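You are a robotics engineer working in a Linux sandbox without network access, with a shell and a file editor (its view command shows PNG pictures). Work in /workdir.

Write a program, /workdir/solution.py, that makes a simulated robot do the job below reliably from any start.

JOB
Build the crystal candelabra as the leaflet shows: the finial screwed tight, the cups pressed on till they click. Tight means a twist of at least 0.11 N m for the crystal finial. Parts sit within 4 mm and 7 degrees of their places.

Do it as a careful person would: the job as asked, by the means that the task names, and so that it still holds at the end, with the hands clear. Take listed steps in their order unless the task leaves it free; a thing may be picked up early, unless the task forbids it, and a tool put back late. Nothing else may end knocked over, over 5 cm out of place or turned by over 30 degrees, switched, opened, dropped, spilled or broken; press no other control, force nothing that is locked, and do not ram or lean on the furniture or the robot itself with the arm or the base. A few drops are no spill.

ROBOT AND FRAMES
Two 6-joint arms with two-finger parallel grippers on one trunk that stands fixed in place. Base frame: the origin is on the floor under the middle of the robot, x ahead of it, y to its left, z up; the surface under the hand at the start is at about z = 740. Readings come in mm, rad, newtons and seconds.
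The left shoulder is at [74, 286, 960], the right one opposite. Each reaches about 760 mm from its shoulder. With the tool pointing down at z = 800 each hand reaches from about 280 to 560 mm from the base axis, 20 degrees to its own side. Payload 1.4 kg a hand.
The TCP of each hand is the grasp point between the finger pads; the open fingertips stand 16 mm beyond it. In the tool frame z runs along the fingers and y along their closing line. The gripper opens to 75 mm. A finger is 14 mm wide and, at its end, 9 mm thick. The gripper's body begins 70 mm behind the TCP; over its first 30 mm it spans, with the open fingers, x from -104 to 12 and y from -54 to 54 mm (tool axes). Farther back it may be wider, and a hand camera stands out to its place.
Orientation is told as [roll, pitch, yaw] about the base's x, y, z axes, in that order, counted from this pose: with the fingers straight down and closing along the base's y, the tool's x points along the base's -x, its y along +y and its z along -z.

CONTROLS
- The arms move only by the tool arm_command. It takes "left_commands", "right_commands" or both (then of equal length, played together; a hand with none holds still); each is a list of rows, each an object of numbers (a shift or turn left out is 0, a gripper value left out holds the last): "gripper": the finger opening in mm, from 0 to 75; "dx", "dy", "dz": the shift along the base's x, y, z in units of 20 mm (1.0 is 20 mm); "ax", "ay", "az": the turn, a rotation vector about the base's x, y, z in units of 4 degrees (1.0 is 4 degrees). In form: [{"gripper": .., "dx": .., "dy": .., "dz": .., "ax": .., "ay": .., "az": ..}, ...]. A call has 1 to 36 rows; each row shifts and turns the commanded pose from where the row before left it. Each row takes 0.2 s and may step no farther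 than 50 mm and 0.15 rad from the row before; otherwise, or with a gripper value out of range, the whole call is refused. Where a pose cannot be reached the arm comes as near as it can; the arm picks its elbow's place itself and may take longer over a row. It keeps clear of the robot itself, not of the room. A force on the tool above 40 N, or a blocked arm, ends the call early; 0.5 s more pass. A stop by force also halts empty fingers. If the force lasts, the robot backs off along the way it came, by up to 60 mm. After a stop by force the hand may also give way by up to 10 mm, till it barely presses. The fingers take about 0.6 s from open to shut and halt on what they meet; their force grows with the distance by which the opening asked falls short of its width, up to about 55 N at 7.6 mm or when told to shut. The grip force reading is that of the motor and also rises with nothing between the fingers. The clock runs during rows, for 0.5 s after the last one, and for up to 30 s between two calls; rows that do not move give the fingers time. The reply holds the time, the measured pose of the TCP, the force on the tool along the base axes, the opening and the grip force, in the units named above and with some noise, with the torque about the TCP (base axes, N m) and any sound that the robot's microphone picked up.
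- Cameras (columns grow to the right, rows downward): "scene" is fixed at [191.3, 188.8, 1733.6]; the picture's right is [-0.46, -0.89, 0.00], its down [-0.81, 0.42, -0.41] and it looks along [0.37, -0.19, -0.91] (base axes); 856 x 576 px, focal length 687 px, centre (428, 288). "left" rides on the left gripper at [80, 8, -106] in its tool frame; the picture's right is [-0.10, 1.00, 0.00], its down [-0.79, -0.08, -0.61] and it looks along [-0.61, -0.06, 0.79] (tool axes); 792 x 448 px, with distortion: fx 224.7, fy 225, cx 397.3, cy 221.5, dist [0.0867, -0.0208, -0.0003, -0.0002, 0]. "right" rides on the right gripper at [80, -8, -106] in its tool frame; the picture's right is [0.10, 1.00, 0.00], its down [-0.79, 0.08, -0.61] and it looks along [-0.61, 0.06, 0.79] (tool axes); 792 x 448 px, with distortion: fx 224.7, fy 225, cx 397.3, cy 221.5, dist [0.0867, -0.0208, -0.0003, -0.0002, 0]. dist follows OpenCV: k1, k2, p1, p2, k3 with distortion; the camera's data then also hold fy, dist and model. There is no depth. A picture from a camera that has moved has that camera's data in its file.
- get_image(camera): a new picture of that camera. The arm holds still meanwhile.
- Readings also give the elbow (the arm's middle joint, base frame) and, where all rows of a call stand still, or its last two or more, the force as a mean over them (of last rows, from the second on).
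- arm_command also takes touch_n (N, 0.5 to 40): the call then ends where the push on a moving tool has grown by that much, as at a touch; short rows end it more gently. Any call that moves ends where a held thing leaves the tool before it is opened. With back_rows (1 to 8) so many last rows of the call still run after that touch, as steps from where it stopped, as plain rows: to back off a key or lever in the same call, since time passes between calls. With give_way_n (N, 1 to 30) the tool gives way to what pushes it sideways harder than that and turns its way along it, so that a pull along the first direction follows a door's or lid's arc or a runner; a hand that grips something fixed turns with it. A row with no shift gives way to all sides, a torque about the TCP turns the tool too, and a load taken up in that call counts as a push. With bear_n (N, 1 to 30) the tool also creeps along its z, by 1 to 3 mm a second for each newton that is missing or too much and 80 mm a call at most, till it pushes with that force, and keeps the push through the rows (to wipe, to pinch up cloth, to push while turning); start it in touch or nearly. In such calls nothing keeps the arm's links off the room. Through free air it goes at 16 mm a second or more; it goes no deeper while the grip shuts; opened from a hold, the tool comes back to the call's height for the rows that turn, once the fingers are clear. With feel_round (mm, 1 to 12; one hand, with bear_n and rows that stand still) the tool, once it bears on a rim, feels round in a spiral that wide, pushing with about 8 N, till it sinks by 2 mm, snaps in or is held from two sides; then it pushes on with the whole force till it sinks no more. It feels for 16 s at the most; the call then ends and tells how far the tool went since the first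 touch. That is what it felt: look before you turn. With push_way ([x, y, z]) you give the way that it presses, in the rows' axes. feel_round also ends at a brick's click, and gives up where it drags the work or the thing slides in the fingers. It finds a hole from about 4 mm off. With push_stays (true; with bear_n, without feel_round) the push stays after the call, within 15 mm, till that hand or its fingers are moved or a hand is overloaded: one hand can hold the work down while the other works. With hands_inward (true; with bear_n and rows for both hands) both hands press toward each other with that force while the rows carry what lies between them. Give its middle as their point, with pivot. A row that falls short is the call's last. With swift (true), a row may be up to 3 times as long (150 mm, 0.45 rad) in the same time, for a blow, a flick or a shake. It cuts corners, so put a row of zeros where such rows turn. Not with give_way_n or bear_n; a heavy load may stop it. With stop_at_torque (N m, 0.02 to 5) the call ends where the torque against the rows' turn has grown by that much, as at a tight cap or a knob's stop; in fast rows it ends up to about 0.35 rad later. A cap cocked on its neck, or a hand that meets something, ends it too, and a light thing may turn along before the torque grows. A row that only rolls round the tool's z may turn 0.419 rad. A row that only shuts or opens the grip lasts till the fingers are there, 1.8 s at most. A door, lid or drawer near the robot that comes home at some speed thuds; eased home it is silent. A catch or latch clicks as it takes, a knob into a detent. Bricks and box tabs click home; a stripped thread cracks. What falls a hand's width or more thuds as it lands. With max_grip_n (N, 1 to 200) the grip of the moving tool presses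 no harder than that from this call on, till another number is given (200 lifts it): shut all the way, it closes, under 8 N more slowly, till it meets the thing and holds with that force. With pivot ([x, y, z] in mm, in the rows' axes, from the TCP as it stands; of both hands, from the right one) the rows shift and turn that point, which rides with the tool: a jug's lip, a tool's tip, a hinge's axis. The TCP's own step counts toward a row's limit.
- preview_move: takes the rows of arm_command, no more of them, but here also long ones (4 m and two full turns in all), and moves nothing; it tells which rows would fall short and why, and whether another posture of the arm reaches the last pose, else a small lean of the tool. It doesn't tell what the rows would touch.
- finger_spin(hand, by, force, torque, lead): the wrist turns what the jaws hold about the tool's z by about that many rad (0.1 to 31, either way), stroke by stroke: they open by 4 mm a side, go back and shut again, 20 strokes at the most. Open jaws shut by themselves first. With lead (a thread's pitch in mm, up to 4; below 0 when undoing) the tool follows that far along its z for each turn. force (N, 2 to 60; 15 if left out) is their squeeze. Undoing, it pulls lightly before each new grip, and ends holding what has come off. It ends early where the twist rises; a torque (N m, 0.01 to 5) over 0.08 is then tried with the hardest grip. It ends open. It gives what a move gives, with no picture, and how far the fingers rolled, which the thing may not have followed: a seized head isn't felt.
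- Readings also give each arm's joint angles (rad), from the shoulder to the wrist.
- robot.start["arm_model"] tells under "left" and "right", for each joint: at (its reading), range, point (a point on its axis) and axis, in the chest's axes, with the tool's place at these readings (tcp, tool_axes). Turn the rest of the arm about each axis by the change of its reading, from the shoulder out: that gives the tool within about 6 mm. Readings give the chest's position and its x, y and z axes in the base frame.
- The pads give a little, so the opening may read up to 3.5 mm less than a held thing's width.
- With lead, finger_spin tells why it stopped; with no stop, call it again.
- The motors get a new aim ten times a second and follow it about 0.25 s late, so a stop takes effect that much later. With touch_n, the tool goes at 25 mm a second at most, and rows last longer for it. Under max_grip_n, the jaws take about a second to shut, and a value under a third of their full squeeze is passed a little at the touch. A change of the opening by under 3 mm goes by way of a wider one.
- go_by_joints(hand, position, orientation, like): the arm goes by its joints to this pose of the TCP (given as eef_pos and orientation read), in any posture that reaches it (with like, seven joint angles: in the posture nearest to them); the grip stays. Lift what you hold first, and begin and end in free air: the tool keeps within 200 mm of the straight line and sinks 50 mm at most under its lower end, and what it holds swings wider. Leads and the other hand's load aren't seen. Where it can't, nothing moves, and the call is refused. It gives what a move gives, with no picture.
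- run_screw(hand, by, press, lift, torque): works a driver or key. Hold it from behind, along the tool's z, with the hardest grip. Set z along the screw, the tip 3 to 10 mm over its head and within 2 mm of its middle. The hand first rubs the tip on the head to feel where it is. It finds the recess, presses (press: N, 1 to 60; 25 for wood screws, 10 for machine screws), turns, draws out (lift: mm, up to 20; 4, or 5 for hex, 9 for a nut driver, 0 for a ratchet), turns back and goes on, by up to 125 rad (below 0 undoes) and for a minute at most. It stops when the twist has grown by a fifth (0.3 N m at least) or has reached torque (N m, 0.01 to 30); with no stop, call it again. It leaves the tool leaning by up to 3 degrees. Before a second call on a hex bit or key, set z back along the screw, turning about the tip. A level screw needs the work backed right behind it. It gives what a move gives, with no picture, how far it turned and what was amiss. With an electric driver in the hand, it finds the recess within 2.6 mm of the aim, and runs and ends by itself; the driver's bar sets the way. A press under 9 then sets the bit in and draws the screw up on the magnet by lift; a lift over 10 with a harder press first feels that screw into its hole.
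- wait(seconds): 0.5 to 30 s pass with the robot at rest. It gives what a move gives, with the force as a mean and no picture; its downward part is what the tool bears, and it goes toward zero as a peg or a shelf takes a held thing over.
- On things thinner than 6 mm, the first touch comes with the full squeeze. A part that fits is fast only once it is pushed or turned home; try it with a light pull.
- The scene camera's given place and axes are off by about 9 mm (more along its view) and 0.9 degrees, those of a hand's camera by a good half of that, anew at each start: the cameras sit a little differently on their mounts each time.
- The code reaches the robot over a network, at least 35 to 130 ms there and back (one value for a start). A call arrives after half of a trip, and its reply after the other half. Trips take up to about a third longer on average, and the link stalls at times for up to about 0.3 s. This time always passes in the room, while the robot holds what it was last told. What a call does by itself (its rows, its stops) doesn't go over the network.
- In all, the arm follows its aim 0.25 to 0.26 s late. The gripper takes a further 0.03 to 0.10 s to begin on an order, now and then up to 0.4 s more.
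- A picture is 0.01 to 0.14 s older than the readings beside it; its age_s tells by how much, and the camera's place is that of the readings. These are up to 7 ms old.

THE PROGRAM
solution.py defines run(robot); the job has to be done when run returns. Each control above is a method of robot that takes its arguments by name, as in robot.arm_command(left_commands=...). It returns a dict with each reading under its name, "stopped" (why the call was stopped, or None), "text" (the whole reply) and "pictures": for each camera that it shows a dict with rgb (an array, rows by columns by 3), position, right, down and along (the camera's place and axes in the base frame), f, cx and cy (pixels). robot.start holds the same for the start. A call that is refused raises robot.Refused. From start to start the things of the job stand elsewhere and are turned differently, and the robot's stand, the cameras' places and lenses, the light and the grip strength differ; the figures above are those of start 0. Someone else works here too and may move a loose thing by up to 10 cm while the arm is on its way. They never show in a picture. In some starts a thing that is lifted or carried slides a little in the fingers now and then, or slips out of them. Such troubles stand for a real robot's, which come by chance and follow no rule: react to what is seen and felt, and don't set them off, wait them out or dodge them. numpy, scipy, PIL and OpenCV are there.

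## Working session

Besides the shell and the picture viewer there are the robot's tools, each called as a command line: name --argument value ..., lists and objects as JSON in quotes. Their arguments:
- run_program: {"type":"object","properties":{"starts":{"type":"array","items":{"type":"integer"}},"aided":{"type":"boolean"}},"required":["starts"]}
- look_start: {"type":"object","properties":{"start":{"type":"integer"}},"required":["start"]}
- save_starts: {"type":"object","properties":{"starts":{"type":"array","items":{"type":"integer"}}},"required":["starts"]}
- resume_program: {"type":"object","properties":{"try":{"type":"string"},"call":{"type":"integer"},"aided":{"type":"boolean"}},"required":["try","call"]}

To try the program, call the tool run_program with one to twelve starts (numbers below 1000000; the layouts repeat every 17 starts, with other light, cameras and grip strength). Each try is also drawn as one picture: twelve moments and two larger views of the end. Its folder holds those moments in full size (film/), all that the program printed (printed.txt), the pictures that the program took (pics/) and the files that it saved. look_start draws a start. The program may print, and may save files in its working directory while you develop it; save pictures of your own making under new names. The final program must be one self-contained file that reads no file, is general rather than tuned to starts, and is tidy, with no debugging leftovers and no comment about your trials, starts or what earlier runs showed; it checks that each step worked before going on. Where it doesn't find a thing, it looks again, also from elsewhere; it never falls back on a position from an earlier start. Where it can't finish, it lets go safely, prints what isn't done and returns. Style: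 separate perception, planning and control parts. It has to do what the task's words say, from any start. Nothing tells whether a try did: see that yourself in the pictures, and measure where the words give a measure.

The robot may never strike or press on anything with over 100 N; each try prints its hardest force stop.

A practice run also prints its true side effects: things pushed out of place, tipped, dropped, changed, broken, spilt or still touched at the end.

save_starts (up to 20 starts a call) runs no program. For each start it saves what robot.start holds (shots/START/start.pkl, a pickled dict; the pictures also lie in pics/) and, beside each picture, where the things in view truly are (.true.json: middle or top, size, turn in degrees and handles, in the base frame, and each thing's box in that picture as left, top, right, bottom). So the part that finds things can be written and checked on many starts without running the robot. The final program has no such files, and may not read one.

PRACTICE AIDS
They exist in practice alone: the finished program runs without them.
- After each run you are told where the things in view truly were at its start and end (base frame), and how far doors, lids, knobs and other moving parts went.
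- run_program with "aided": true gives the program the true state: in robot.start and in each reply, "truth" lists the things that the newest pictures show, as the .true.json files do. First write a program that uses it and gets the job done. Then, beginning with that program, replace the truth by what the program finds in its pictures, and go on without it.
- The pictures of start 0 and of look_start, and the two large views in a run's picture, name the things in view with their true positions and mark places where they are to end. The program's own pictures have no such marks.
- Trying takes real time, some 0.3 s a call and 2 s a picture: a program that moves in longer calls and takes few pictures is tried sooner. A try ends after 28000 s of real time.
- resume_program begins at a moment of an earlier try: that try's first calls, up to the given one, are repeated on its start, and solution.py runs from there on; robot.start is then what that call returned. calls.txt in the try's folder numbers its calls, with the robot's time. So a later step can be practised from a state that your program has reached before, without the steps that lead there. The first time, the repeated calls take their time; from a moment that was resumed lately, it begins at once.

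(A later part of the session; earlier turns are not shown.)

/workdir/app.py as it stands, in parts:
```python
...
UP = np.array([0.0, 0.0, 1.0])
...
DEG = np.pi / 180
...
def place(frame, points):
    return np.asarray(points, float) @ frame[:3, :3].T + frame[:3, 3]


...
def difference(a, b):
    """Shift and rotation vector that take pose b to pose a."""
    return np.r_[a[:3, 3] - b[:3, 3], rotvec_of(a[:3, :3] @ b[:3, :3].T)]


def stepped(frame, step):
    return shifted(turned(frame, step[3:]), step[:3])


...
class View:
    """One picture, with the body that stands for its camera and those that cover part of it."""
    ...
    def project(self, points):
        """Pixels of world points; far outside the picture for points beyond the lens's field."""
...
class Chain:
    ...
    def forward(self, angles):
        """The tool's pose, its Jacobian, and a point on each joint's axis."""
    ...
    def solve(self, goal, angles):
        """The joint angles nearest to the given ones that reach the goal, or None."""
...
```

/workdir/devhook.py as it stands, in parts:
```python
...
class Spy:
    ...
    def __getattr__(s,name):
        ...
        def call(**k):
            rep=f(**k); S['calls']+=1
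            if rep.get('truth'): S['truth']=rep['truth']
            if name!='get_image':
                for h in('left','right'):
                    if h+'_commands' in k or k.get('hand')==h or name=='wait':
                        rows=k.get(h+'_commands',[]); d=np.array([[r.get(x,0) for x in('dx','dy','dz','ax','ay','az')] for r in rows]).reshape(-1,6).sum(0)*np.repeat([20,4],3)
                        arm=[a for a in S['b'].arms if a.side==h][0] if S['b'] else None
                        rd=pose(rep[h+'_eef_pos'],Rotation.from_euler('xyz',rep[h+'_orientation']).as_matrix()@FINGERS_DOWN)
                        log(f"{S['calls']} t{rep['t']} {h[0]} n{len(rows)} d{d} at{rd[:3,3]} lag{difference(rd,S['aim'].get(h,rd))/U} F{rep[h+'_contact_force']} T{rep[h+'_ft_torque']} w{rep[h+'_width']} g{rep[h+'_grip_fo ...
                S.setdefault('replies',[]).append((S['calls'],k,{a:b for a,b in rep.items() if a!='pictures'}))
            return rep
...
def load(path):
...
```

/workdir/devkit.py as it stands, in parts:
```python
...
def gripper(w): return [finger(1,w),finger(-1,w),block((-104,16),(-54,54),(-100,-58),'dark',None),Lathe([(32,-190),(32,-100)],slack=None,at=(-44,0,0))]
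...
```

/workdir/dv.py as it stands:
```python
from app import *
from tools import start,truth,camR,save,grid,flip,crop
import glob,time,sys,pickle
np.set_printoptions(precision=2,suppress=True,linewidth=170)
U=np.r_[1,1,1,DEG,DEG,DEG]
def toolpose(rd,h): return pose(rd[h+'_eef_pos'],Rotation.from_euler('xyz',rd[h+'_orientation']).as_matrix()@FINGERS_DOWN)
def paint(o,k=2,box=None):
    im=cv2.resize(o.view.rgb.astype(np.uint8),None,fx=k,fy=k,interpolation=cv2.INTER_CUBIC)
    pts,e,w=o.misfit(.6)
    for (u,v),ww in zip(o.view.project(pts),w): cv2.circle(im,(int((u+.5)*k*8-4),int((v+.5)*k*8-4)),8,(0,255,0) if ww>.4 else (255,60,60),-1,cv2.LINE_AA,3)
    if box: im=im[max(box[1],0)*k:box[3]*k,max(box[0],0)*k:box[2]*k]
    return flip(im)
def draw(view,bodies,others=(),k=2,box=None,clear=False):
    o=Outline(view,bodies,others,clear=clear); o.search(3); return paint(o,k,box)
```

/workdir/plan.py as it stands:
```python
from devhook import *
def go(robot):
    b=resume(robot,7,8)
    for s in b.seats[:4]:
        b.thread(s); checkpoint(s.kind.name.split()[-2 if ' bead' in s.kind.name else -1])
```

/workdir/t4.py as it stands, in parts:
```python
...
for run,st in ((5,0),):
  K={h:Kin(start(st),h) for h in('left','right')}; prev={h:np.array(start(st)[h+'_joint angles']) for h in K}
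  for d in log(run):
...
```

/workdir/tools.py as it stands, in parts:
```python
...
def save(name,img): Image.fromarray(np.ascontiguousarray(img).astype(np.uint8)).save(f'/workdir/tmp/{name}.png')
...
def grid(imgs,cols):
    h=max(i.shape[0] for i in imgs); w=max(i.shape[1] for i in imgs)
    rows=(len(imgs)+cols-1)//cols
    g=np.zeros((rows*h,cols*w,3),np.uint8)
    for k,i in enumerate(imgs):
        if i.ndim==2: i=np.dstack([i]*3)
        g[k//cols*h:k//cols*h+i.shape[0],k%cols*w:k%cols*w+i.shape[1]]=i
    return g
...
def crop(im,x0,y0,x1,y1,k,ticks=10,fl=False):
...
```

View /workdir/runs/008_start0/film.png

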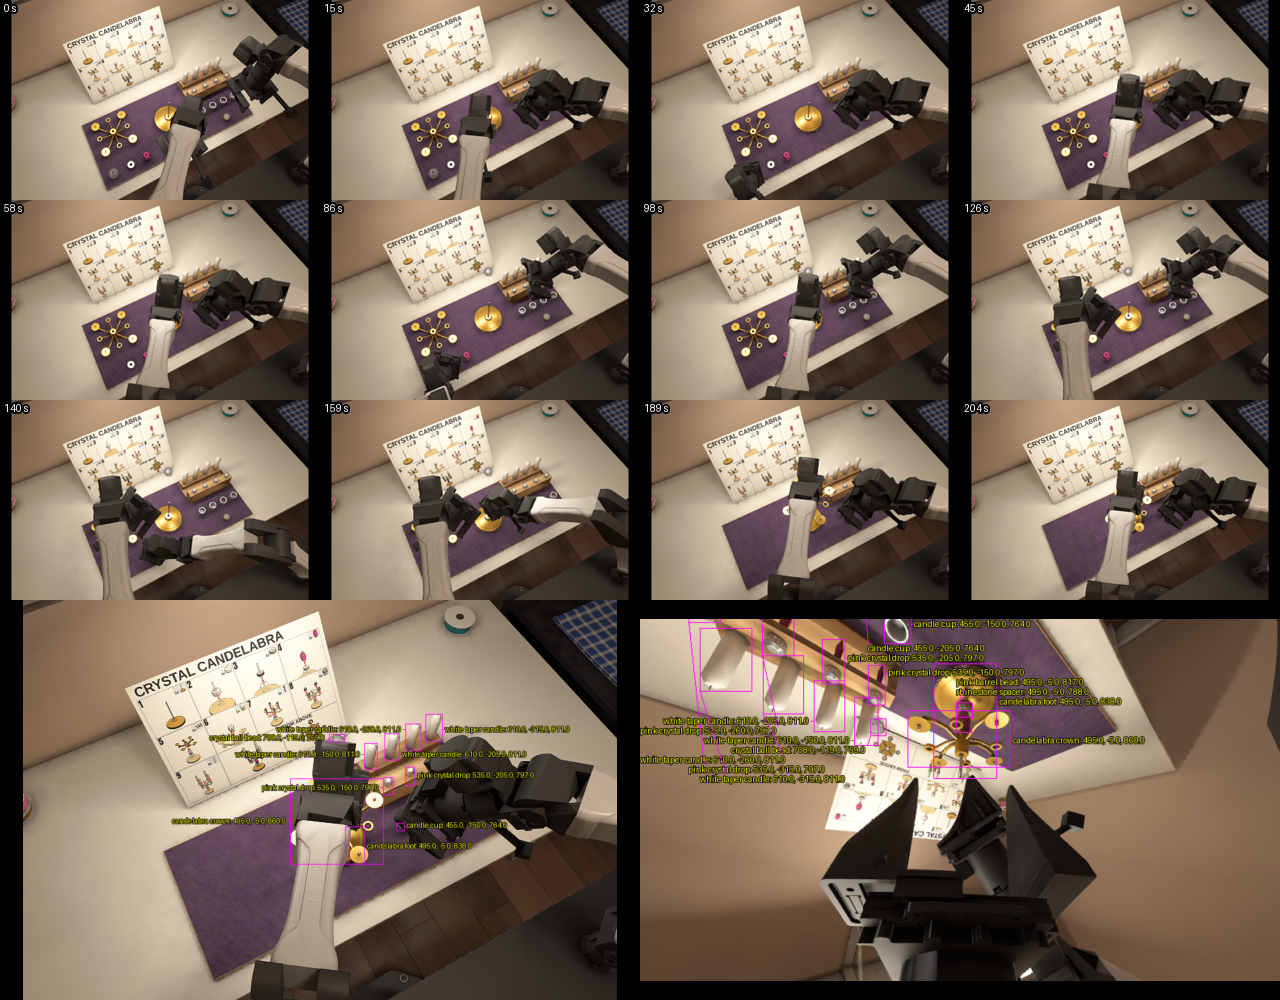

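```bash
cd /workdir; sed -n 1,75p runs/008_start0/dev.log | cut -c1-230
```

```text
## crystal ball bead left [ 45. -14. -35.] 2.54
9 t14.9 r n5 d[  3.8  33.1  54.1   6.3 -16.1  23.3] at[ 371.5  -86.7 1013.7] lag[ 1.  -1.5 -0.9 -0.6  0.1 -0.5] F[-0.8, -1.0, -1.7] T[-0.01, 0.0, -0.01] w74.9 g0.1   
10 t17.3 l n8 d[  25.1  196.5 -139.5   -3.6  -26.9   -4.1] at[395.  294.4 832.5] lag[ 2.9 -1.1  3.9  0.1 -0.2  0.2] F[-2.2, -0.2, 2.6] T[0.0, 0.07, 0.01] w58.3 g0.0   
  LOOK 1 cpu1.1 l q0.72/1050 d[ 5.2 -1.2 -2.   0.1 -0.   0.1]
     crystal ball bead 0.84/82 moved[0.3 0.4 0.  0.  0.  0. ] +-[0.3 0.2 0.  0.  0.  0. ] at[386.5 290.9 746.7] lean0.0 err[-2.4 -1.2 -0. ] true[390.0, 295.0, 765.0] tilt0 yaw-90.0
12 t20.3 l n5 d[ -5.6   1.6 -47.9  -0.1   0.1  -0.1] at[388.5 296.8 783.2] lag[ 2.  -0.3  2.5  0.2 -0.1  0.2] F[-1.4, 0.6, 1.8] T[0.0, 0.03, 0.03] w58.3 g0.0   
13 t21.1 l n1 d[-2.   0.3 -2.5 -0.2  0.1 -0.2] at[385.7 296.9 779.3] lag[ 1.2 -0.5  1.1 -0.1  0.   0.1] F[0.7, -0.3, 0.3] T[0.02, 0.03, 0.03] w58.3 g0.1   
14 t22.0 l n1 d[ 0.8  0.2  1.4  0.3 -0.1  0.2] at[386.  296.9 779.4] lag[ 0.7 -0.7 -0.1 -0.   0.1 -0.1] F[-0.1, -0.8, -0.1] T[-0.01, 0.01, 0.03] w58.3 g0.0   
15 t22.8 l n1 d[ 0.5  0.2  1.3 -0.  -0.1  0.2] at[385.5 297.1 780. ] lag[-0.3 -0.7 -0.8 -0.1  0.2  0.1] F[-0.5, -0.1, -1.4] T[-0.01, 0.01, -0.02] w58.3 g0.1   
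16 t23.7 l n1 d[ 1.   0.   0.7  0.  -0.1 -0.2] at[386.4 297.8 781.1] lag[-0.4 -0.  -0.4 -0.   0.1  0.2] F[1.5, -0.4, -2.0] T[-0.02, -0.03, -0.01] w58.3 g0.0   
  LOOK 2 cpu0.6 l q0.72/798 d[-0.2  0.1 -0.5  0.1  0.1  0.1]
     crystal ball bead 0.82/93 moved[ 0.2 -0.1  0.   0.   0.   0. ] +-[0.4 0.2 0.  0.  0.  0. ] at[386.8 290.8 746.7] lean0.0 err[-2.1 -1.3 -0. ] true[390.0, 295.0, 765.0] tilt0 yaw-90.0
18 t25.3 l n1 d[ 0.4 -1.  -6.  -0.1  0.1 -0.2] at[386.3 296.6 776.2] lag[-1.  -0.3  0.7  0.   0.1  0.3] F[-0.7, 0.0, 1.7] T[0.01, 0.02, -0.01] w58.3 g0.0   
19 t26.2 l n1 d[ 0.5  0.2 -1.1 -0.  -0.1 -0.1] at[387.7 297.3 774.4] lag[-0.1  0.2 -0.   0.1  0.2  0.1] F[-1.4, -0.1, 1.3] T[0.02, 0.02, -0.01] w58.3 g0.0   
20 t27.0 l n1 d[-0.9 -0.5  0.7 -0.1 -0.1  0.3] at[388.5 297.1 775.4] lag[ 1.5  0.4  0.3 -0.  -0.  -0.1] F[0.2, 0.6, -0.5] T[-0.01, 0.02, -0.01] w58.3 g0.0   
21 t27.9 l n1 d[-1.7 -0.3 -0.3  0.1  0.3  0.1] at[384.6 296.8 773.8] lag[-0.7  0.4 -1.1  0.1  0.3  0. ] F[0.6, 0.5, -3.3] T[0.02, -0.09, -0.03] w58.3 g0.0   
22 t30.1 l n1 d[0. 0. 0. 0. 0. 0.] at[384.8 296.3 773.9] lag[-0.5 -0.1 -1.   0.   0.3  0.1] F[-0.1, -0.1, -0.4] T[0.02, -0.11, 0.02] w38.0 g16.5 {'max_grip_n': 20.0}  
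23 t31.6 l n4 d[-0.2 -0.1 24.3  0.   0.3  0.1] at[380.9 296.1 795.5] lag[-4.2 -0.2 -3.6 -0.1  0.6  0. ] F[0.5, 0.0, -3.0] T[0.01, -0.07, -0.05] w38.0 g16.6   
24 t36.0 l n18 d[ 104.8 -304.3  169.7   -1.    -0.1  -21.8] at[488.8  -5.2 969.3] lag[-1.1  2.8  0.4  0.1  0.1  0.1] F[-2.5, 1.6, -1.0] T[-0.02, -0.05, 0.02] w38.0 g16.8   
  LOOK 3 cpu1.7 l q0.75/809 d[ 0.3  2.6 -0.   0.2 -0.1 -0. ] r q0.75/771 d[-1.6  1.7  2.  -0.3 -0.3  0.1]
     crystal ball bead 0.80/76 0.82/11 moved[ 0.1  0.1 -0.2  1.1  1.1  0. ] +-[0.8 0.7 0.2 1.4 1.5 0. ] at[493.1  -2.4 939. ] lean1.8 err[ 0.   1.1 -0.7] true[494.0, -1.0, 958.0] tilt1 yaw-112.0
     foot 0.84/103 0.73/124 moved[ 0.5  0.  -0.   0.   0.   0. ] +-[0.2 0.2 0.  0.  0.  0. ] at[494.4  -7.9 746.7] lean0.0 [([495.0, -5.0, 838.0], -90.0, 0)]
## align [-1.3  5.5  8.3] 1.8
27 t39.3 l n2 d[ 0.7 -4.9 -8.1 -1.5 -1.1 -0. ] at[489.9 -10.8 960.9] lag[-0.7  2.1  0.2  0.3  0.2  0.1] F[1.6, -1.3, 0.9] T[0.04, 0.04, 0.0] w38.0 g16.1   
28 t40.1 l n1 d[-0.4  0.7  0.3 -0.2 -0.  -0. ] at[489.8 -10.8 960.7] lag[-0.3  1.4 -0.3  0.6  0.3  0.1] F[1.1, 0.3, 0.1] T[0.02, 0.0, -0.02] w38.0 g16.1   
29 t41.0 l n1 d[-0.3  0.7  0.5 -0.3 -0.1 -0. ] at[489.6  -8.8 957.8] lag[-0.2  2.7 -3.7  0.9  0.6  0.3] F[-1.3, 0.1, -1.5] T[0.0, 0.0, 0.04] w38.0 g16.1   
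30 t41.8 l n1 d[-0.1 -1.3  3.4 -0.3 -0.3 -0.2] at[489.  -10.6 958.8] lag[-0.7  2.2 -6.1  0.7  0.6  0.1] F[0.9, -0.2, 0.3] T[0.0, 0.0, 0.0] w38.0 g16.4   
31 t42.7 l n1 d[ 0.5  0.5  2.4  0.2 -0.   0.2] at[488.5 -10.  961.2] lag[-1.6  2.3 -6.1  0.7  0.8 -0.2] F[-2.1, 1.3, -1.4] T[-0.05, -0.01, -0.01] w38.0 g16.6   
  LOOK 4 cpu1.2 l q0.76/813 d[-0.2 -0.4 -0.2  0.1 -0.   0. ] r q0.75/765 d[-0.1  0.1  0.1  0.  -0.  -0. ]
     crystal ball bead 0.81/76 0.81/10 moved[-0.1 -0.  -0.  -0.1 -0.  -0. ] +-[0.5 0.5 0.2 0.8 0.8 0. ] at[493.2  -8.3 930.5] lean0.2 err[-0.3  0.6 -0.2] true[494.0, -6.0, 949.0] tilt1 yaw-112.0
     foot 0.85/101 0.73/120 moved[ 0.1  0.  -0.   0.   0.   0. ] +-[0.2 0.2 0.  0.  0.  0. ] at[494.5  -7.8 746.7] lean0.0 [([495.0, -5.0, 838.0], -90.0, 0)]
## align [-1.4 -0.4 -0.2] 0.2
34 t45.3 l n1 d[ 1.3  0.4  0.2  0.  -0.2  0. ] at[489.1 -10.4 962.7] lag[-2.4  1.5 -4.8  0.6  0.8 -0.1] F[0.3, 0.1, -0.7] T[-0.01, 0.02, 0.03] w38.0 g16.6   
35 t46.1 l n1 d[ 0.7  0.8 -1.3  0.1  0.  -0.1] at[489.6  -9.8 962.4] lag[-2.6  1.2 -3.8  0.5  0.8  0.1] F[0.1, 0.4, -0.6] T[0.02, 0.02, 0.04] w38.0 g16.4   
36 t47.0 l n1 d[ 0.2  0.2 -1.   0.1  0.  -0.2] at[489.8 -10.1 962.6] lag[-2.6  0.7 -2.6  0.4  0.6  0.3] F[0.1, -0.2, -0.3] T[0.03, 0.05, -0.02] w38.0 g16.4   
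37 t47.8 l n1 d[ 0.   0.5 -1.2  0.2  0.1 -0.2] at[490.2 -10.  962.4] lag[-2.3  0.3 -1.7  0.2  0.5 -0. ] F[-1.6, 1.6, -0.6] T[-0.01, 0.0, 0.05] w38.0 g16.7   
38 t48.7 l n1 d[-0.4  0.4 -1.   0.2  0.1  0.3] at[490.4 -10.3 963.3] lag[-1.7 -0.4  0.2  0.   0.2  0. ] F[1.7, 0.0, -0.5] T[-0.03, -0.04, -0.02] w38.0 g16.2   
  LOOK 5 cpu1.6 l q0.74/808 d[-0.2 -0.4 -0.2  0.   0.  -0.1] r q0.75/765 d[ 0.   0.   0.1 -0.   0.   0.1]
     crystal ball bead 0.81/76 0.75/10 moved[ 0.  -0.1  0.1  0.1  0.2 -0. ] +-[0.5 0.5 0.2 0.8 0.8 0. ] at[495.1  -9.1 932.3] lean0.1 err[-0.4  0.8 -0.3] true[496.0, -7.0, 951.0] tilt2 yaw-112.0
     foot 0.83/98 0.72/121 moved[ 0. -0. -0.  0.  0.  0.] +-[0.2 0.2 0.  0.  0.  0. ] at[494.5  -7.9 746.7] lean0.0 [([495.0, -5.0, 838.0], -90.0, 0)]
## align [ 0.6 -1.2  1.6] 0.1
41 t51.7 l n1 d[-0.5  1.2 -1.7  0.   0.1 -0. ] at[490.8  -9.2 962.1] lag[-0.8 -0.5  0.7  0.1  0.2  0. ] F[-0.5, 0.3, 0.1] T[0.0, 0.02, 0.0] w38.0 g15.9   
42 t52.5 l n1 d[-0.9  0.1 -0.5 -0.1 -0.1 -0. ] at[490.   -9.3 961.1] lag[-0.7 -0.6  0.2  0.2  0.4  0. ] F[-0.2, -1.0, 0.4] T[0.02, 0.05, -0.03] w38.0 g16.1   
43 t53.4 l n1 d[-0.1  0.2  0.5 -0.1 -0.2  0. ] at[489.7  -8.6 959.7] lag[-0.9 -0.1 -1.8  0.4  0.5  0.1] F[1.5, 0.7, 0.2] T[0.04, 0.01, 0.01] w38.0 g16.6   
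44 t54.3 l n1 d[ 0.2 -0.5  1.9 -0.2 -0.1 -0. ] at[488.7 -10.5 959.7] lag[-2.1 -1.5 -3.7  0.5  0.5 -0.1] F[4.1, -3.2, 0.8] T[0.01, 0.04, -0.01] w38.0 g17.1   
45 t55.2 l n1 d[ 1.2  1.4  1.9 -0.1  0.1  0.2] at[489.7  -7.6 957.9] lag[-2.3  0.1 -7.4  0.7  0.6 -0.1] F[0.6, -0.3, -0.8] T[0.0, -0.01, -0.01] w38.0 g16.0   
  LOOK 6 cpu1.3 l q0.74/825 d[-0.5 -0.5 -0.1  0.  -0.  -0. ] r q0.75/762 d[ 0.   0.   0.1  0.   0.  -0. ]
     crystal ball bead 0.81/76 0.81/8 moved[-0.1  0.1 -0.   0.   0.  -0. ] +-[0.6 0.5 0.2 0.8 0.8 0. ] at[493.7  -6.8 926.9] lean0.3 err[0.2 1.1 0.3] true[494.0, -5.0, 945.0] tilt1 yaw-112.0
     foot 0.82/104 0.72/120 moved[-0. -0. -0.  0.  0.  0.] +-[0.2 0.2 0.  0.  0.  0. ] at[494.5  -7.9 746.7] lean0.0 [([495.0, -5.0, 838.0], -90.0, 0)]
## align [-0.8  1.1 -3.8] 0.3
48 t57.8 l n1 d[ 0.7 -1.1  3.8 -0.3 -0.1 -0. ] at[490.9  -7.9 961.7] lag[-1.8  0.8 -7.3  0.6  0.6 -0.1] F[-3.1, 1.1, -1.2] T[0.0, -0.05, -0.01] w38.0 g16.9   
49 t58.6 l n1 d[-0.5 -0.8 -0.   0.  -0.1 -0.1] at[490.5  -8.6 962. ] lag[-1.7  0.9 -7.   0.6  0.7 -0.1] F[0.4, -0.2, -0.4] T[-0.02, 0.01, 0.0] w38.0 g16.8   
  LOOK 7 cpu1.1 l q0.75/809 d[ 0.1  0.3  0.1  0.  -0.   0.1] r q0.75/765 d[-0.  0.  0.  0.  0. -0.]
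     crystal ball bead 0.80/76 0.80/10 moved[ 0.   0.  -0.   0.1  0.2 -0. ] +-[0.5 0.5 0.2 0.8 0.8 0. ] at[494.7  -7.6 931.2] lean0.2 err[-0.7  0.3 -0.5] true[496.0, -5.0, 950.0] tilt2 yaw-112.0
     foot 0.83/102 0.72/121 moved[-0.  0. -0.  0.  0.  0.] +-[0.2 0.2 0.  0.  0.  0. ] at[494.5  -7.9 746.7] lean0.0 [([495.0, -5.0, 838.0], -90.0, 0)]
## align [0.2 0.3 0.5] 0.2
52 t61.9 l n5 d[  0.   0. -14.   0.   0.   0.] at[491.4  -9.3 956.3] lag[-0.8  0.2  1.3  0.2  0.1 -0. ] F[0.7, -1.1, 1.2] T[0.06, 0.0, -0.01] w38.0 g16.3   
53 t66.0 l n17 d[  0.    0.  -96.7   0.    0.    0. ] at[508.2 -21.9 884.4] lag[ 16.  -12.4  26.   -3.5  -4.9  -0.1] F[2.0, -1.6, 0.4] T[-0.01, -0.01, 0.04] w38.0 g16.6   
  LOOK 8 cpu1.6 l q0.74/932 d[ 0.9  0.1  1.5  0.1 -0.2 -0.1] r q0.74/585 d[-0.1  0.   0.1  0.  -0.   0. ]
     crystal ball bead 0.78/56 0.00/0 moved[ 0.1  0.2  2.  -0.1  0.1 -0. ] +-[0.7 0.6 0.2 0.9 0.9 1. ] at[516.5 -22.2 856.7] lean6.7 err[ 1.  -0.4 -0.1] true[514.0, -18.0, 875.0] tilt29 yaw-113.0
     foot 0.83/210 0.70/95 moved[ 0.4  0.1  0.  -0.1 -0.  -0. ] +-[0.2 0.2 0.  0.1 0.1 0. ] at[494.9  -7.8 746.7] lean0.1 [([495.0, -5.0, 838.0], -90.0, 0)]
56 t69.0 l n1 d[0. 0. 0. 0. 0. 0.] at[496.  -13.7 865.7] lag[ 3.8 -4.2  7.3 -0.9 -1.2 -0.2] F[0.9, 0.0, 0.1] T[-0.01, -0.04, -0.02] w50.9 g0.1   ['heard: thud']
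57 t70.5 l n4 d[-23.1  16.2  37.1  -0.8  -1.2  -0.2] at[470.2   5.7 892.1] lag[ 1.1 -1.  -3.3  0.1  0.1  0.2] F[1.5, -0.8, -0.1] T[-0.03, -0.02, -0.02] w50.9 g0.1   
  LOOK 9 cpu1.7 l q0.69/878 d[-0.7 -0.1 -1.3  0.1  0.1 -0.2] r q0.72/618 d[-0.   0.1  0.  -0.  -0.   0. ]
     crystal ball bead 0.13/60 0.14/29 moved[-1.   0.2 -1.3 -0.1 -0.2  0. ] +-[0.7 0.6 0.6 1.  1.  0. ] at[493.6  -7.5 779.9] lean0.3 err[-214.1  114.1   39.2] true[708.0, -119.0, 759.0] tilt131 yaw20.0
     foot 0.83/153 0.70/97 moved[-0.3  0.1  0.   0.   0.   0. ] +-[0.2 0.2 0.  0.  0.  0. ] at[494.6  -7.7 746.7] lean0.1 [([495.0, -5.0, 838.0], -90.0, 0)]
## checkpoint ball call 59 t 70.5 real 79
## rhinestone spacer left [ 45. -38. -35.] 2.1
60 t80.3 r n6 d[ 75.5 -60.6 -14.    0.4   0.8  36.1] at[ 445.5 -145.9 1001.4] lag[-0.5 -0.2  0.7  0.  -0.1 -0.3] F[-3.6, -0.3, -2.0] T[-0.01, -0.05, -0.05] w74.9 g0.1   
61 t82.9 l n9 d[-83.1 218.  -67.3   4.8   2.6  -2.5] at[389.6 224.6 832. ] lag[ 3.6 -0.1  3.8  0.  -0.5  0.1] F[0.8, -1.0, 0.3] T[0.01, -0.04, 0.07] w48.0 g0.1   
  LOOK 10 cpu0.7 l q0.71/929 d[1.7 1.  0.5 0.4 0.  0.1]
     rhinestone spacer 0.79/77 moved[-0.   0.2 -0.   0.   0.   0. ] +-[0.2 0.2 0.  0.  0.  0. ] at[387.2 216.  746.7] lean0.0 err[-2.4 -1.5  0.5] true[390.0, 220.0, 754.0] tilt0 yaw-90.0
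63 t85.5 l n5 d[ -2.5  -0.6 -50.2  -0.3   0.1  -0.1] at[384.8 223.8 779.6] lag[ 1.3 -0.3  1.6  0.1 -0.2 -0. ] F[-0.2, -0.2, 0.3] T[0.03, 0.04, 0.0] w48.0 g0.1   
64 t86.3 l n1 d[-1.3  0.3 -1.6 -0.1  0.2  0. ] at[383.4 224.2 777.4] lag[ 1.1 -0.2  1.1  0.2 -0.3 -0.1] F[0.2, -0.1, 1.5] T[0.03, 0.02, 0.01] w48.0 g0.1   
  LOOK 11 cpu0.8 l q0.68/758 d[-0.2 -0.   0.2  0.1  0.2  0. ]
```

```bash
cd /workdir; cat > t8.py <<'E'
from dv import *
import devhook
run=sys.argv[1]; lo,hi=int(sys.argv[2]),int(sys.argv[3])
R=pickle.load(open(glob.glob(f'runs/{run}_*/replies.pkl')[0],'rb'))
b=devhook.load(glob.glob('runs/007_*/state_8_stock.pkl')[0])
aim={a.side:a.aim for a in b.arms}; ch={a.side:a.chain for a in b.arms}
last={}
print(R[0][2]['text'])
for n,k,r in R:
    for h in ('left','right'):
        if h+'_commands' in k:
            for row in k[h+'_commands']:
                aim[h]=stepped(aim[h],np.array([row.get(x,0) for x in('dx','dy','dz','ax','ay','az')])*np.repeat([20,4*DEG],3))
            q=np.array(r[h+'_joint angles'])[ch[h].used]
            rd=toolpose(r,h); fk=ch[h].forward(q)[0]
            def ik(T):
                x=q.copy()
                for _ in range(8):
                    t,J,_=ch[h].forward(x); x=x+np.linalg.solve(J,difference(T,t))
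                return x
            qa,qr=ik(aim[h]),ik(rd)
            if h in last and lo<=n<=hi: print(n,h[0],'dcmd',np.round((qa-last[h][0])*1000,0),'dq',np.round((q-last[h][1])*1000,0),'lag',np.round((qr-qa)*1000,0),'fk-rd',np.round(difference(fk,rd)[:3],1))
            last[h]=(qa,q)
E
python3 t8.py 008 10 57
```

```text
t: 14.9
left_eef_pos: [366.0, 100.0, 967.7]
left_orientation: [-0.019, -0.359, -0.169]
left_contact_force: [-0.8, 0.4, -0.1]
left_ft_torque: [-0.06, 0.0, 0.01]
left_width: 19.6
left_grip_force: 0.0
left_joint angles: [0.592, 0.197, 0.0, 1.653, 0.953, 1.698, 0.396]
left_elbow: [119.1, 264.6, 1217.8]
right_eef_pos: [371.5, -86.7, 1013.7]
right_orientation: [-0.03, -0.601, 0.599]
right_contact_force: [-0.8, -1.0, -1.7]
right_ft_torque: [-0.01, 0.0, -0.01]
right_width: 74.9
right_grip_force: 0.1
right_joint angles: [0.616, 0.023, 0.0, 1.737, 0.782, 1.611, 0.014]
right_elbow: [81.2, -285.6, 1222.9]
right joints allow a turn about the tool's z of: [2.094, -2.094]
chest position: [0.1, 0.2, 960.0]
chest axes: [[1.0, 0.0, 0.0], [0.0, 1.0, 0.0], [0.0, 0.0, 1.0]]
12 l dcmd [  -9.  237.   66. -299.   -9.   -6.] dq [ -13.  235.   72. -301.   -9.   -9.] lag [  6. -10.  -7.  14.  10.   4.] fk-rd [ 0.2  0.2 -0.3]
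13 l dcmd [ -6.  11.   7. -14. -10.  -5.] dq [ -8.  14.   8. -18. -16.  -5.] lag [ 2. -4. -5.  9.  2.  3.] fk-rd [0.5 0.1 0.3]
14 l dcmd [ 3. -6. -2.  6.  8.  1.] dq [ 3.  0.  0. -2.  7. -2.] lag [ 2.  2. -4.  4. -0.  1.] fk-rd [0.7 0.4 0.4]
15 l dcmd [ 0. -6. -1.  5.  2.  3.] dq [ 2. -5.  0.  9.  4.  5.] lag [ 3.  2. -1.  2.  3.  4.] fk-rd [ 0.3 -0.  -0.1]
16 l dcmd [-1. -1. -3.  1. -3. -3.] dq [-4. -2.  2. -7. -2. -1.] lag [ 1.  1.  1. -2.  3.  4.] fk-rd [0.3 0.3 0. ]
18 l dcmd [  2.  36.  -1. -34.  -2.  -0.] dq [  4.  26.   0. -24.   0.   0.] lag [ 3. -7.  3.  5.  7.  6.] fk-rd [0.3 0.2 0.4]
19 l dcmd [-2.  8. -2. -7. -4. -3.] dq [-5. 14. -7. -4. -9. -9.] lag [ 1. -2. -3.  9.  2.  0.] fk-rd [0.2 0.1 0.2]
20 l dcmd [ 3. -5.  6. -4.  5.  6.] dq [ 1.  0.  2. -9.  2.  7.] lag [-2.  2. -6.  4. -3. -2.] fk-rd [0.3 0.1 0. ]
21 l dcmd [ 3. -4.  3.  5.  5.  2.] dq [ 4. -3.  7.  6.  9.  2.] lag [-1.  2. -1.  4.  1. -1.] fk-rd [ 0.5  0.3 -0. ]
22 l dcmd [ 0. -0.  0. -0.  0. -0.] dq [ 2. -2.  2.  0.  0.  1.] lag [ 2.  2. -2.  5.  3.  2.] fk-rd [-0.2  0.   0. ]
23 l dcmd [   2. -144.  -17.  166.    3.    2.] dq [   0. -138.   -7.  157.    0.    0.] lag [-0.  6. 10. -5. -0.  0.] fk-rd [-0.1 -0.  -0.3]
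24 l dcmd [  689.   258. -1207.   918.   215.   224.] dq [  686.   245. -1210.   925.   213.   222.] lag [-3. -8.  8.  3. -2. -2.] fk-rd [ 0.2 -0.2 -0.1]
27 l dcmd [  5.  -1.  52. -82.  -3.  10.] dq [  7.   1.  47. -77.   0.  11.] lag [-2. -4.  1.  8.  1. -2.] fk-rd [-0.3 -0.3  0.6]
28 l dcmd [-2. -5.  7. -5. -3.  1.] dq [0. 2. 0. 0. 2. 0.] lag [ 0.  2. -8. 16.  6. -3.] fk-rd [ 0.   0.  -0.2]
29 l dcmd [-2. -6.  9. -8. -5.  1.] dq [-4.  0.  9. -5. -4.  0.] lag [-1.  7. -6. 16.  7. -3.] fk-rd [ 0.1 -0.1 -0.1]
30 l dcmd [ 2. -5. -2. -1. -1. -1.] dq [  2.  -5.   7. -11.  -5.   0.] lag [-1.  7.  4.  5.  4. -3.] fk-rd [-0.1 -0.1  0.3]
31 l dcmd [ -0.  -1. -10.  12.   4.   0.] dq [ 0. -2. -9. 14.  2.  0.] lag [-2.  6.  5.  8. -2. -5.] fk-rd [ 0.2 -0.1  0.4]
34 l dcmd [-2.  2. -2. -1.  0. -3.] dq [ 0.  0. -3.  0.  0.  0.] lag [ 1.  3.  3. 11.  0. -1.] fk-rd [ 0.2 -0.1  0.1]
35 l dcmd [-2.  2.  1. -2. -2. -3.] dq [-2.  0.  2.  0. -2. -2.] lag [ 2.  2.  3. 12.  3.  2.] fk-rd [-0.2  0.2 -0.4]
36 l dcmd [-1.  2.  1. -1. -3. -4.] dq [ 0.  0.  0. -1.  2.  0.] lag [ 3.  0.  2. 11.  6.  6.] fk-rd [-0.1  0.7 -0.5]
37 l dcmd [-1.  2.  0.  1. -3. -4.] dq [-2.  0.  0. -2. -7. -5.] lag [ 2. -0.  1.  9.  0.  3.] fk-rd [-0.1  0.4  0. ]
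38 l dcmd [1. 1. 1. 1. 6. 4.] dq [ 2.  0.  0. -4.  7.  3.] lag [ 3. -3.  1.  4.  2.  3.] fk-rd [ 0.3  0.3 -0.3]
41 l dcmd [-2. -1.  7. -4. -2. -1.] dq [-2.  0.  0.  2. -2. -2.] lag [ 2.  1. -7. 10.  1.  2.] fk-rd [0.1 0.1 0.6]
42 l dcmd [ 1. -4.  8. -6.  0.  1.] dq [0. 0. 3. 0. 0. 0.] lag [  2.   4. -11.  16.   1.   2.] fk-rd [0.3 0.6 0.4]
43 l dcmd [-0. -3.  5. -5.  0.  1.] dq [ 0.  0.  5. -5.  0.  0.] lag [ 2.  6. -9. 14.  2.  1.] fk-rd [0.4 0.  0.6]
44 l dcmd [ 0. -2. -3.  1. -2.  1.] dq [ 4. -2.  5. -7.  2.  0.] lag [ 6.  6. -1.  6.  4.  1.] fk-rd [0.5 0.4 0.7]
45 l dcmd [-4. -1. -7.  8. -1.  1.] dq [-5.  0.  7. -4. -2. -1.] lag [ 4.  7. 10. -3.  3. -2.] fk-rd [ 0.1 -0.   0.3]
48 l dcmd [  0.  -1. -11.   8.  -1.   2.] dq [ -2.   0. -13.  11.  -4.   0.] lag [ 2.  7. 10. -2.  2. -2.] fk-rd [-0. -0.  0.]
49 l dcmd [ 2. -0.  0. -1.  1. -0.] dq [2. 0. 0. 0. 0. 1.] lag [ 1.  7.  8.  0.  1. -2.] fk-rd [-0.3 -0.2 -0.3]
52 l dcmd [ -0.  11.  41. -52.  -0.  -0.] dq [  0.   0.  27. -42.   0.   0.] lag [ 1. -2. -5. 10.  2. -1.] fk-rd [-0.  -0.3  1.1]
53 l dcmd [   0.  145.  195. -340.    0.    0.] dq [   0.  137.  178. -419.    0.    2.] lag [  2. -12. -20. -72.   0.  -0.] fk-rd [ 0.1  0.  -0.1]
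56 l dcmd [ 0. -0.  0. -0.  0.  0.] dq [ 1.  8. 11. 58.  0.  0.] lag [  2.  -4.  -8. -14.  -1.  -1.] fk-rd [ 0.4 -0.3  0.3]
57 l dcmd [  -0. -172.  118.   29.   -2.   -3.] dq [  -1. -157.  126.   33.    0.   -2.] lag [ 1. 12. -3. -7.  4.  2.] fk-rd [-0.2 -0.1 -0.3]
```

```bash
cd /workdir; grep -v "foot \|LOOK" runs/008_start0/dev.log | sed -n '62,200p' | grep -B3 -A9 "n5 d\[  0.   0. -14" | cut -c1-200
```

```text
79 t104.4 l n1 d[ 0.   0.3  0.8 -0.1  0.  -0.2] at[485.7  -8.3 958.2] lag[-1.   0.1 -1.8  0.1 -0.   0.3] F[2.1, -1.2, -0.3] T[-0.03, 0.02, 0.0] w28.9 g16.6   
     rhinestone spacer 0.77/80 0.75/19 moved[ 0.   0.1  0.  -0.2  0.   0. ] +-[0.4 0.4 0.2 0.6 0.6 0. ] at[494.1  -7.5 929.5] lean0.1 err[ 0.4  0.2 -0.7] true[494.0, -5.0, 938.0] tilt1 yaw-86.0
## align [-0.6  0.1 -1.2] 0.1
82 t107.9 l n5 d[  0.   0. -14.   0.   0.   0.] at[486.8  -8.5 952.5] lag[ 0.1 -0.1  6.5 -0.2 -0.4  0.1] F[-0.3, -0.9, 0.9] T[-0.01, 0.05, -0.02] w28.9 g16.8   
83 t111.8 l n16 d[  0.    0.  -93.1   0.    0.    0. ] at[487.2  -9.1 857.4] lag[ 0.5 -0.7  4.5  0.2 -0.2  0.2] F[0.8, -0.4, 0.7] T[0.04, 0.05, 0.01] w28.3 g16.9   
     rhinestone spacer 0.65/60 0.76/15 moved[-0.1 -0.6  0.8 -0.1  0.5 -0. ] +-[0.4 0.4 0.2 0.7 0.7 1. ] at[495.3  -8.8 830.4] lean0.5 err[ 0.3 -1.   0.2] true[495.0, -5.0, 838.0] tilt5 yaw-84.0
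86 t114.7 l n1 d[0. 0. 0. 0. 0. 0.] at[486.7  -8.9 856.1] lag[ 0.  -0.5  3.2  0.1 -0.3  0.2] F[0.0, -0.4, -0.1] T[0.03, 0.03, 0.01] w40.5 g0.1   
87 t116.1 l n4 d[-25.6  18.2  35.1   0.2  -0.3   0.2] at[461.4   8.1 887.5] lag[ 0.3 -1.7 -0.5 -0.1 -0.  -0.1] F[1.6, -1.0, -0.6] T[-0.01, -0.03, 0.01] w40.5 g0.0   
     rhinestone spacer 0.27/60 0.23/30 moved[-0.5 -0.1 -0.2  0.1  0.3  0. ] +-[0.5 0.5 0.3 0.9 0.9 0. ] at[494.4  -8.  815. ] lean0.5 err[-0.5 -0.1 34.8] true[495.0, -5.0, 788.0] tilt0 yaw-82.0
## checkpoint spacer call 89 t 116.1 real 134
## pink barrel bead right [45. 54. 22.] 2.35
90 t126.0 l n6 d[-10.3 122.9 134.7  11.    5.2 -35.7] at[ 449.9  132.9 1022.4] lag[-0.9  0.2 -0.2  0.2 -0.1  0.2] F[-3.4, 0.5, -2.8] T[0.0, -0.02, 0.07] w74.5 g0.2   
91 t129.2 r n12 d[ -58.5  295.1 -173.2    9.    -5.4  -16.4] at[381.4 138.2 827.9] lag[ -6.1 -11.2   0.4   0.3  -0.1   0.2] F[-1.3, -1.6, -0.4] T[0.05, -0.02, -0.01] w47.9 g0.1   
--
109 t151.1 r n1 d[-0.1 -0.3  1.   0.  -0.1 -0. ] at[494.3  -5.3 953.9] lag[-8.1 -9.6 -3.3 -0.3  0.3  0.2] F[3.4, 1.8, 0.0] T[0.02, 0.04, 0.02] w27.8 g16.3   
     pink barrel bead 0.66/16 0.74/56 moved[-0.3  0.   0.2  0.4  0.   0. ] +-[0.4 0.3 0.2 0.7 0.8 0. ] at[494.6  -8.7 929.3] lean0.4 err[-0.2  0.6 -0.4] true[495.0, -6.0, 953.0] tilt1 yaw-121.0
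## align [-0.5 -0.2 -1.4] 0.4
112 t154.6 r n5 d[  0.   0. -14.   0.   0.   0.] at[493.5  -5.7 944.1] lag[ -8.9 -10.    0.9  -0.   -0.    0.1] F[3.5, 2.4, 0.3] T[-0.05, 0.08, 0.02] w27.8 g16.0   
113 t158.5 r n16 d[  0.    0.  -90.3   0.    0.    0. ] at[495.2  -4.8 856.9] lag[-7.2 -9.1  4.   0.2 -0.3  0.2] F[1.3, 1.6, 0.4] T[-0.08, 0.06, -0.02] w27.8 g16.5   
     pink barrel bead 0.66/7 0.75/55 moved[ 0.4  0.2  0.   0.3 -0.2  0. ] +-[0.5 0.3 0.2 0.7 0.8 1. ] at[495.2  -7.6 832.5] lean1.3 err[-0.6 -0.3 -0.2] true[495.0, -5.0, 856.0] tilt1 yaw-121.0
116 t161.3 r n1 d[0. 0. 0. 0. 0. 0.] at[494.8  -4.8 855.9] lag[-7.6 -9.1  3.   0.1 -0.3  0.3] F[-0.5, -0.6, 0.3] T[0.0, 0.0, -0.02] w39.8 g0.1   
117 t163.0 r n5 d[-37.4 -21.9  33.8   0.1  -0.2   0.4] at[459.7 -28.6 886.1] lag[ -5.3 -11.   -0.6   0.1  -0.2   0.1] F[3.6, 1.2, -0.1] T[0.01, -0.07, 0.06] w39.8 g0.0   
     pink barrel bead 0.17/27 0.24/53 moved[ 0.8  0.4 -0.1  0.2  0.2 -0. ] +-[0.6 0.5 0.4 0.9 0.9 0. ] at[496.   -7.  828.1] lean0.5 err[ 0.9  0.4 34.4] true[495.0, -5.0, 817.0] tilt0 yaw-120.0
## checkpoint barrel call 119 t 163.0 real 186
## crown left [ 35.   3. -42.] 1.61
120 t168.8 r n6 d[-92.  -68.1 130.4  -6.    9.7  11.2] at[ 364.9  -97.1 1014.1] lag[ -8.1 -11.4  -3.   -0.3   0.2  -0.2] F[-1.2, -2.3, -2.6] T[0.02, -0.03, 0.01] w75.0 g0.1   
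121 t172.3 l n11 d[  85.5   93.7 -169.2   -3.8    0.3   74.6] at[533.2 224.5 854.3] lag[-3.1 -2.   0.8 -0.2 -0.2 -0.4] F[-3.7, 0.0, -0.9] T[-0.02, -0.05, -0.01] w47.6 g0.1   
--
140 t194.5 l n1 d[-0.7 -0.7 -0.1 -0.1  0.1  0. ] at[490.7  -9.  980.6] lag[ -4.2   3.2 -13.8   1.4   1.9  -0.1] F[-3.0, 1.8, -3.7] T[0.01, -0.05, -0.05] w25.1 g32.9   
     crown 0.76/651 0.73/259 moved[-0.  0.  0. -0.  0. -0.] +-[0.1 0.1 0.1 0.1 0.1 0.1] at[495.3  -6.8 929.4] lean0.2 err[-0.5 -0.3 -0.5] true[496.0, -4.0, 953.0] tilt0 yaw-89.0
## align [-0.1  0.6 -1.3] 0.2
143 t197.6 l n5 d[  0.   0. -14.   0.   0.   0.] at[490.9  -9.1 968.1] lag[ -4.    3.1 -12.3   1.5   2.1  -0.2] F[1.7, -1.6, -1.1] T[0.05, 0.01, 0.01] w25.1 g32.6   
144 t199.8 l n8 d[  0.    0.  -43.8   0.    0.    0. ] at[489.9  -9.3 926.2] lag[ -5.    2.9 -10.4   1.2   1.7  -0.1] F[2.1, -0.5, -1.2] T[0.05, -0.02, -0.01] w25.1 g32.8   
     crown 0.75/642 0.74/280 moved[-0.1  0.1 -0.   0.   0.1 -0. ] +-[0.1 0.1 0.1 0.1 0.1 0.1] at[494.3  -7.1 874.9] lean0.1 err[-0.3  0.7 -0. ] true[495.0, -5.0, 898.0] tilt0 yaw-89.0
147 t202.5 l n1 d[0. 0. 0. 0. 0. 0.] at[491.5  -9.9 927.4] lag[-3.4  2.3 -9.2  0.8  1.3 -0.1] F[1.4, -1.5, -0.3] T[0.04, 0.01, 0.01] w37.0 g0.1   
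148 t203.9 l n4 d[-22.4  19.6  27.6   0.9   1.3  -0. ] at[471.6   6.3 959.2] lag[-0.9 -1.1 -4.9  0.2  0.3  0.1] F[0.9, -1.0, -1.0] T[0.01, -0.03, 0.03] w37.0 g0.1   
     crown 0.21/537 0.25/299 moved[ 1.3  1.4 -1.   1.8  1.5  0.3] +-[0.3 0.2 0.2 0.2 0.1 0.1] at[496.1  -6.2 871.2] lean2.3 err[ 1.9  0.8 34.2] true[495.0, -5.0, 860.0] tilt0 yaw-89.0
## checkpoint crown call 150 t 203.9 real 230
## checkpoint end call 150 t 203.9 real 230
```

```bash
cd /workdir; python3 - <<'E'
from dv import *
R=pickle.load(open('runs/008_start0/replies.pkl','rb'))
for n,k,r in R:
    extra=[l for l in r['text'].split('\n') if not l.startswith(('t:','left_','right_','chest')) and 'joints allow' not in l]
    if extra: print(n,extra)
print([k for k in R[0][2]])
Q=np.array([r['left_joint angles'] for n,k,r in R])
for j in (0,1,3,4,5,6):
    q=np.unique(Q[:,j]); best=max((abs(np.exp(2j*np.pi*q/p).mean()),p) for p in np.arange(0.0013,0.005,0.000001))
    print(j,len(q),best)
# idle arm noise
for n,k,r in R[:30]: print(n,r['t'],r['right_eef_pos'],r['right_joint angles'],r['right_contact_force'])
E
```

```text
56 ['heard: thud']
91 ['right hand out of reach, approached as far as the arm can: row 12 (row 12: the arm would meet the other arm; short by 13.0 mm and 0.0 rad)']
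['stopped', 'text', 't', 'left_eef_pos', 'left_orientation', 'left_contact_force', 'left_ft_torque', 'left_width', 'left_grip_force', 'left_joint angles', 'left_elbow', 'right_eef_pos', 'right_orientation', 'right_contact_force', 'right_ft_torque', 'right_width', 'right_grip_force', 'right_joint angles', 'right_elbow', "right joints allow a turn about the tool's z of", 'chest position', 'chest axes', 'truth']
0 32 (np.float64(0.5621199083025561), np.float64(0.0023419999999999123))
1 44 (np.float64(0.5971327667429396), np.float64(0.0017459999999999624))
3 54 (np.float64(0.527246513942904), np.float64(0.0023419999999999123))
4 61 (np.float64(0.5497394427922099), np.float64(0.0023409999999999126))
5 37 (np.float64(0.5383710785141219), np.float64(0.0023419999999999123))
6 30 (np.float64(0.5841584171109427), np.float64(0.0023409999999999126))
9 14.9 [371.5, -86.7, 1013.7] [0.616, 0.023, 0.0, 1.737, 0.782, 1.611, 0.014] [-0.8, -1.0, -1.7]
10 17.3 [371.6, -87.4, 1014.1] [0.613, 0.023, 0.0, 1.737, 0.782, 1.606, 0.012] [1.2, 1.8, -0.1]
12 20.3 [371.3, -86.8, 1013.9] [0.614, 0.023, 0.0, 1.737, 0.782, 1.606, 0.014] [0.2, 0.2, 0.4]
13 21.1 [371.3, -86.8, 1013.9] [0.614, 0.023, 0.0, 1.737, 0.782, 1.606, 0.014] [1.4, -0.4, 0.0]
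14 22.0 [371.3, -86.8, 1013.9] [0.614, 0.023, 0.0, 1.737, 0.782, 1.606, 0.014] [0.9, -0.5, -0.1]
15 22.8 [371.3, -86.8, 1013.9] [0.614, 0.023, 0.0, 1.737, 0.782, 1.606, 0.014] [0.7, -0.5, 0.9]
16 23.7 [371.3, -86.8, 1013.9] [0.614, 0.023, 0.0, 1.737, 0.782, 1.606, 0.014] [0.1, 1.1, -0.2]
18 25.3 [371.3, -86.8, 1013.9] [0.614, 0.023, 0.0, 1.737, 0.782, 1.606, 0.014] [0.6, 0.7, -0.5]
19 26.2 [371.3, -86.8, 1013.9] [0.614, 0.023, 0.0, 1.737, 0.782, 1.606, 0.014] [1.0, 0.7, 0.2]
20 27.0 [371.3, -86.8, 1013.9] [0.614, 0.023, 0.0, 1.737, 0.782, 1.606, 0.014] [0.4, 0.3, -0.1]
21 27.9 [371.3, -86.8, 1013.9] [0.614, 0.023, 0.0, 1.737, 0.782, 1.606, 0.014] [0.6, -0.2, -0.3]
22 30.1 [371.3, -86.8, 1014.0] [0.614, 0.023, 0.0, 1.737, 0.782, 1.606, 0.014] [-0.4, 0.1, -0.5]
23 31.6 [371.3, -86.8, 1014.0] [0.614, 0.023, 0.0, 1.737, 0.782, 1.606, 0.014] [0.3, 0.6, 0.6]
24 36.0 [371.3, -86.8, 1014.0] [0.614, 0.023, 0.0, 1.737, 0.782, 1.606, 0.012] [-0.1, -0.2, -0.2]
27 39.3 [371.2, -86.8, 1014.0] [0.616, 0.023, 0.0, 1.737, 0.782, 1.606, 0.012] [0.2, -0.5, 0.3]
28 40.1 [371.2, -86.7, 1014.0] [0.616, 0.023, 0.0, 1.737, 0.782, 1.606, 0.012] [-0.3, -0.1, 1.6]
29 41.0 [371.2, -86.7, 1014.1] [0.616, 0.023, 0.0, 1.737, 0.782, 1.606, 0.012] [0.4, 0.3, 0.8]
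30 41.8 [371.2, -86.7, 1014.1] [0.614, 0.023, 0.0, 1.737, 0.782, 1.606, 0.012] [0.3, 0.8, 0.3]
31 42.7 [371.2, -86.7, 1014.1] [0.614, 0.023, 0.0, 1.737, 0.782, 1.606, 0.012] [1.2, -0.7, -0.3]
34 45.3 [371.2, -86.7, 1014.1] [0.616, 0.021, 0.0, 1.737, 0.782, 1.606, 0.012] [0.7, 0.7, 0.6]
35 46.1 [371.2, -86.7, 1014.1] [0.616, 0.021, 0.0, 1.737, 0.782, 1.606, 0.012] [0.3, 0.2, -0.3]
36 47.0 [371.2, -86.7, 1014.1] [0.616, 0.021, 0.0, 1.737, 0.782, 1.606, 0.012] [0.0, 0.1, 0.0]
37 47.8 [371.2, -86.7, 1014.1] [0.616, 0.021, 0.0, 1.737, 0.782, 1.606, 0.012] [0.3, 0.6, 0.6]
38 48.7 [371.2, -86.7, 1014.1] [0.616, 0.021, 0.0, 1.737, 0.782, 1.606, 0.012] [-0.3, 0.2, 0.6]
41 51.7 [371.2, -86.7, 1014.1] [0.616, 0.021, 0.0, 1.737, 0.782, 1.606, 0.012] [-0.4, 0.9, 0.3]
42 52.5 [371.2, -86.7, 1014.2] [0.616, 0.021, 0.0, 1.737, 0.782, 1.606, 0.012] [0.6, 0.9, -0.1]
43 53.4 [371.2, -86.7, 1014.2] [0.616, 0.021, 0.0, 1.737, 0.782, 1.606, 0.012] [0.6, 0.1, 0.8]
44 54.3 [371.2, -86.7, 1014.2] [0.616, 0.021, 0.0, 1.737, 0.782, 1.606, 0.012] [0.7, 1.1, -0.5]
45 55.2 [371.2, -86.7, 1014.2] [0.616, 0.021, 0.0, 1.737, 0.782, 1.606, 0.012] [0.6, 0.3, 0.1]
48 57.8 [371.2, -86.7, 1014.2] [0.616, 0.021, 0.0, 1.737, 0.782, 1.606, 0.012] [-0.3, 0.6, 1.1]
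```

```bash
cd /workdir; python3 - <<'E'
from dv import *
import devhook
ims=[]
for n in (1,2,7,10,11):
    P,T=pickle.load(open(f'runs/008_start0/looks/{n:03d}.pics','rb'))
    b=devhook.load(f'runs/008_start0/looks/{n:03d}.pkl')
    for c,p in P.items():
        p['rgb']=cv2.imdecode(p['rgb'],1); arm=[a for a in b[1] if a.side==c][0]
        v=View(p,arm.gripper.camera); part=list(b[2])[0]; u=v.project(place(part.world,UP*part.kind.height/2)).astype(int)
        ims.append(crop(p['rgb'],u[0]-45,u[1]-45,u[0]+45,u[1]+45,5,0,True))
save('a',grid(ims,3))
E
```

```text
(no output)
```

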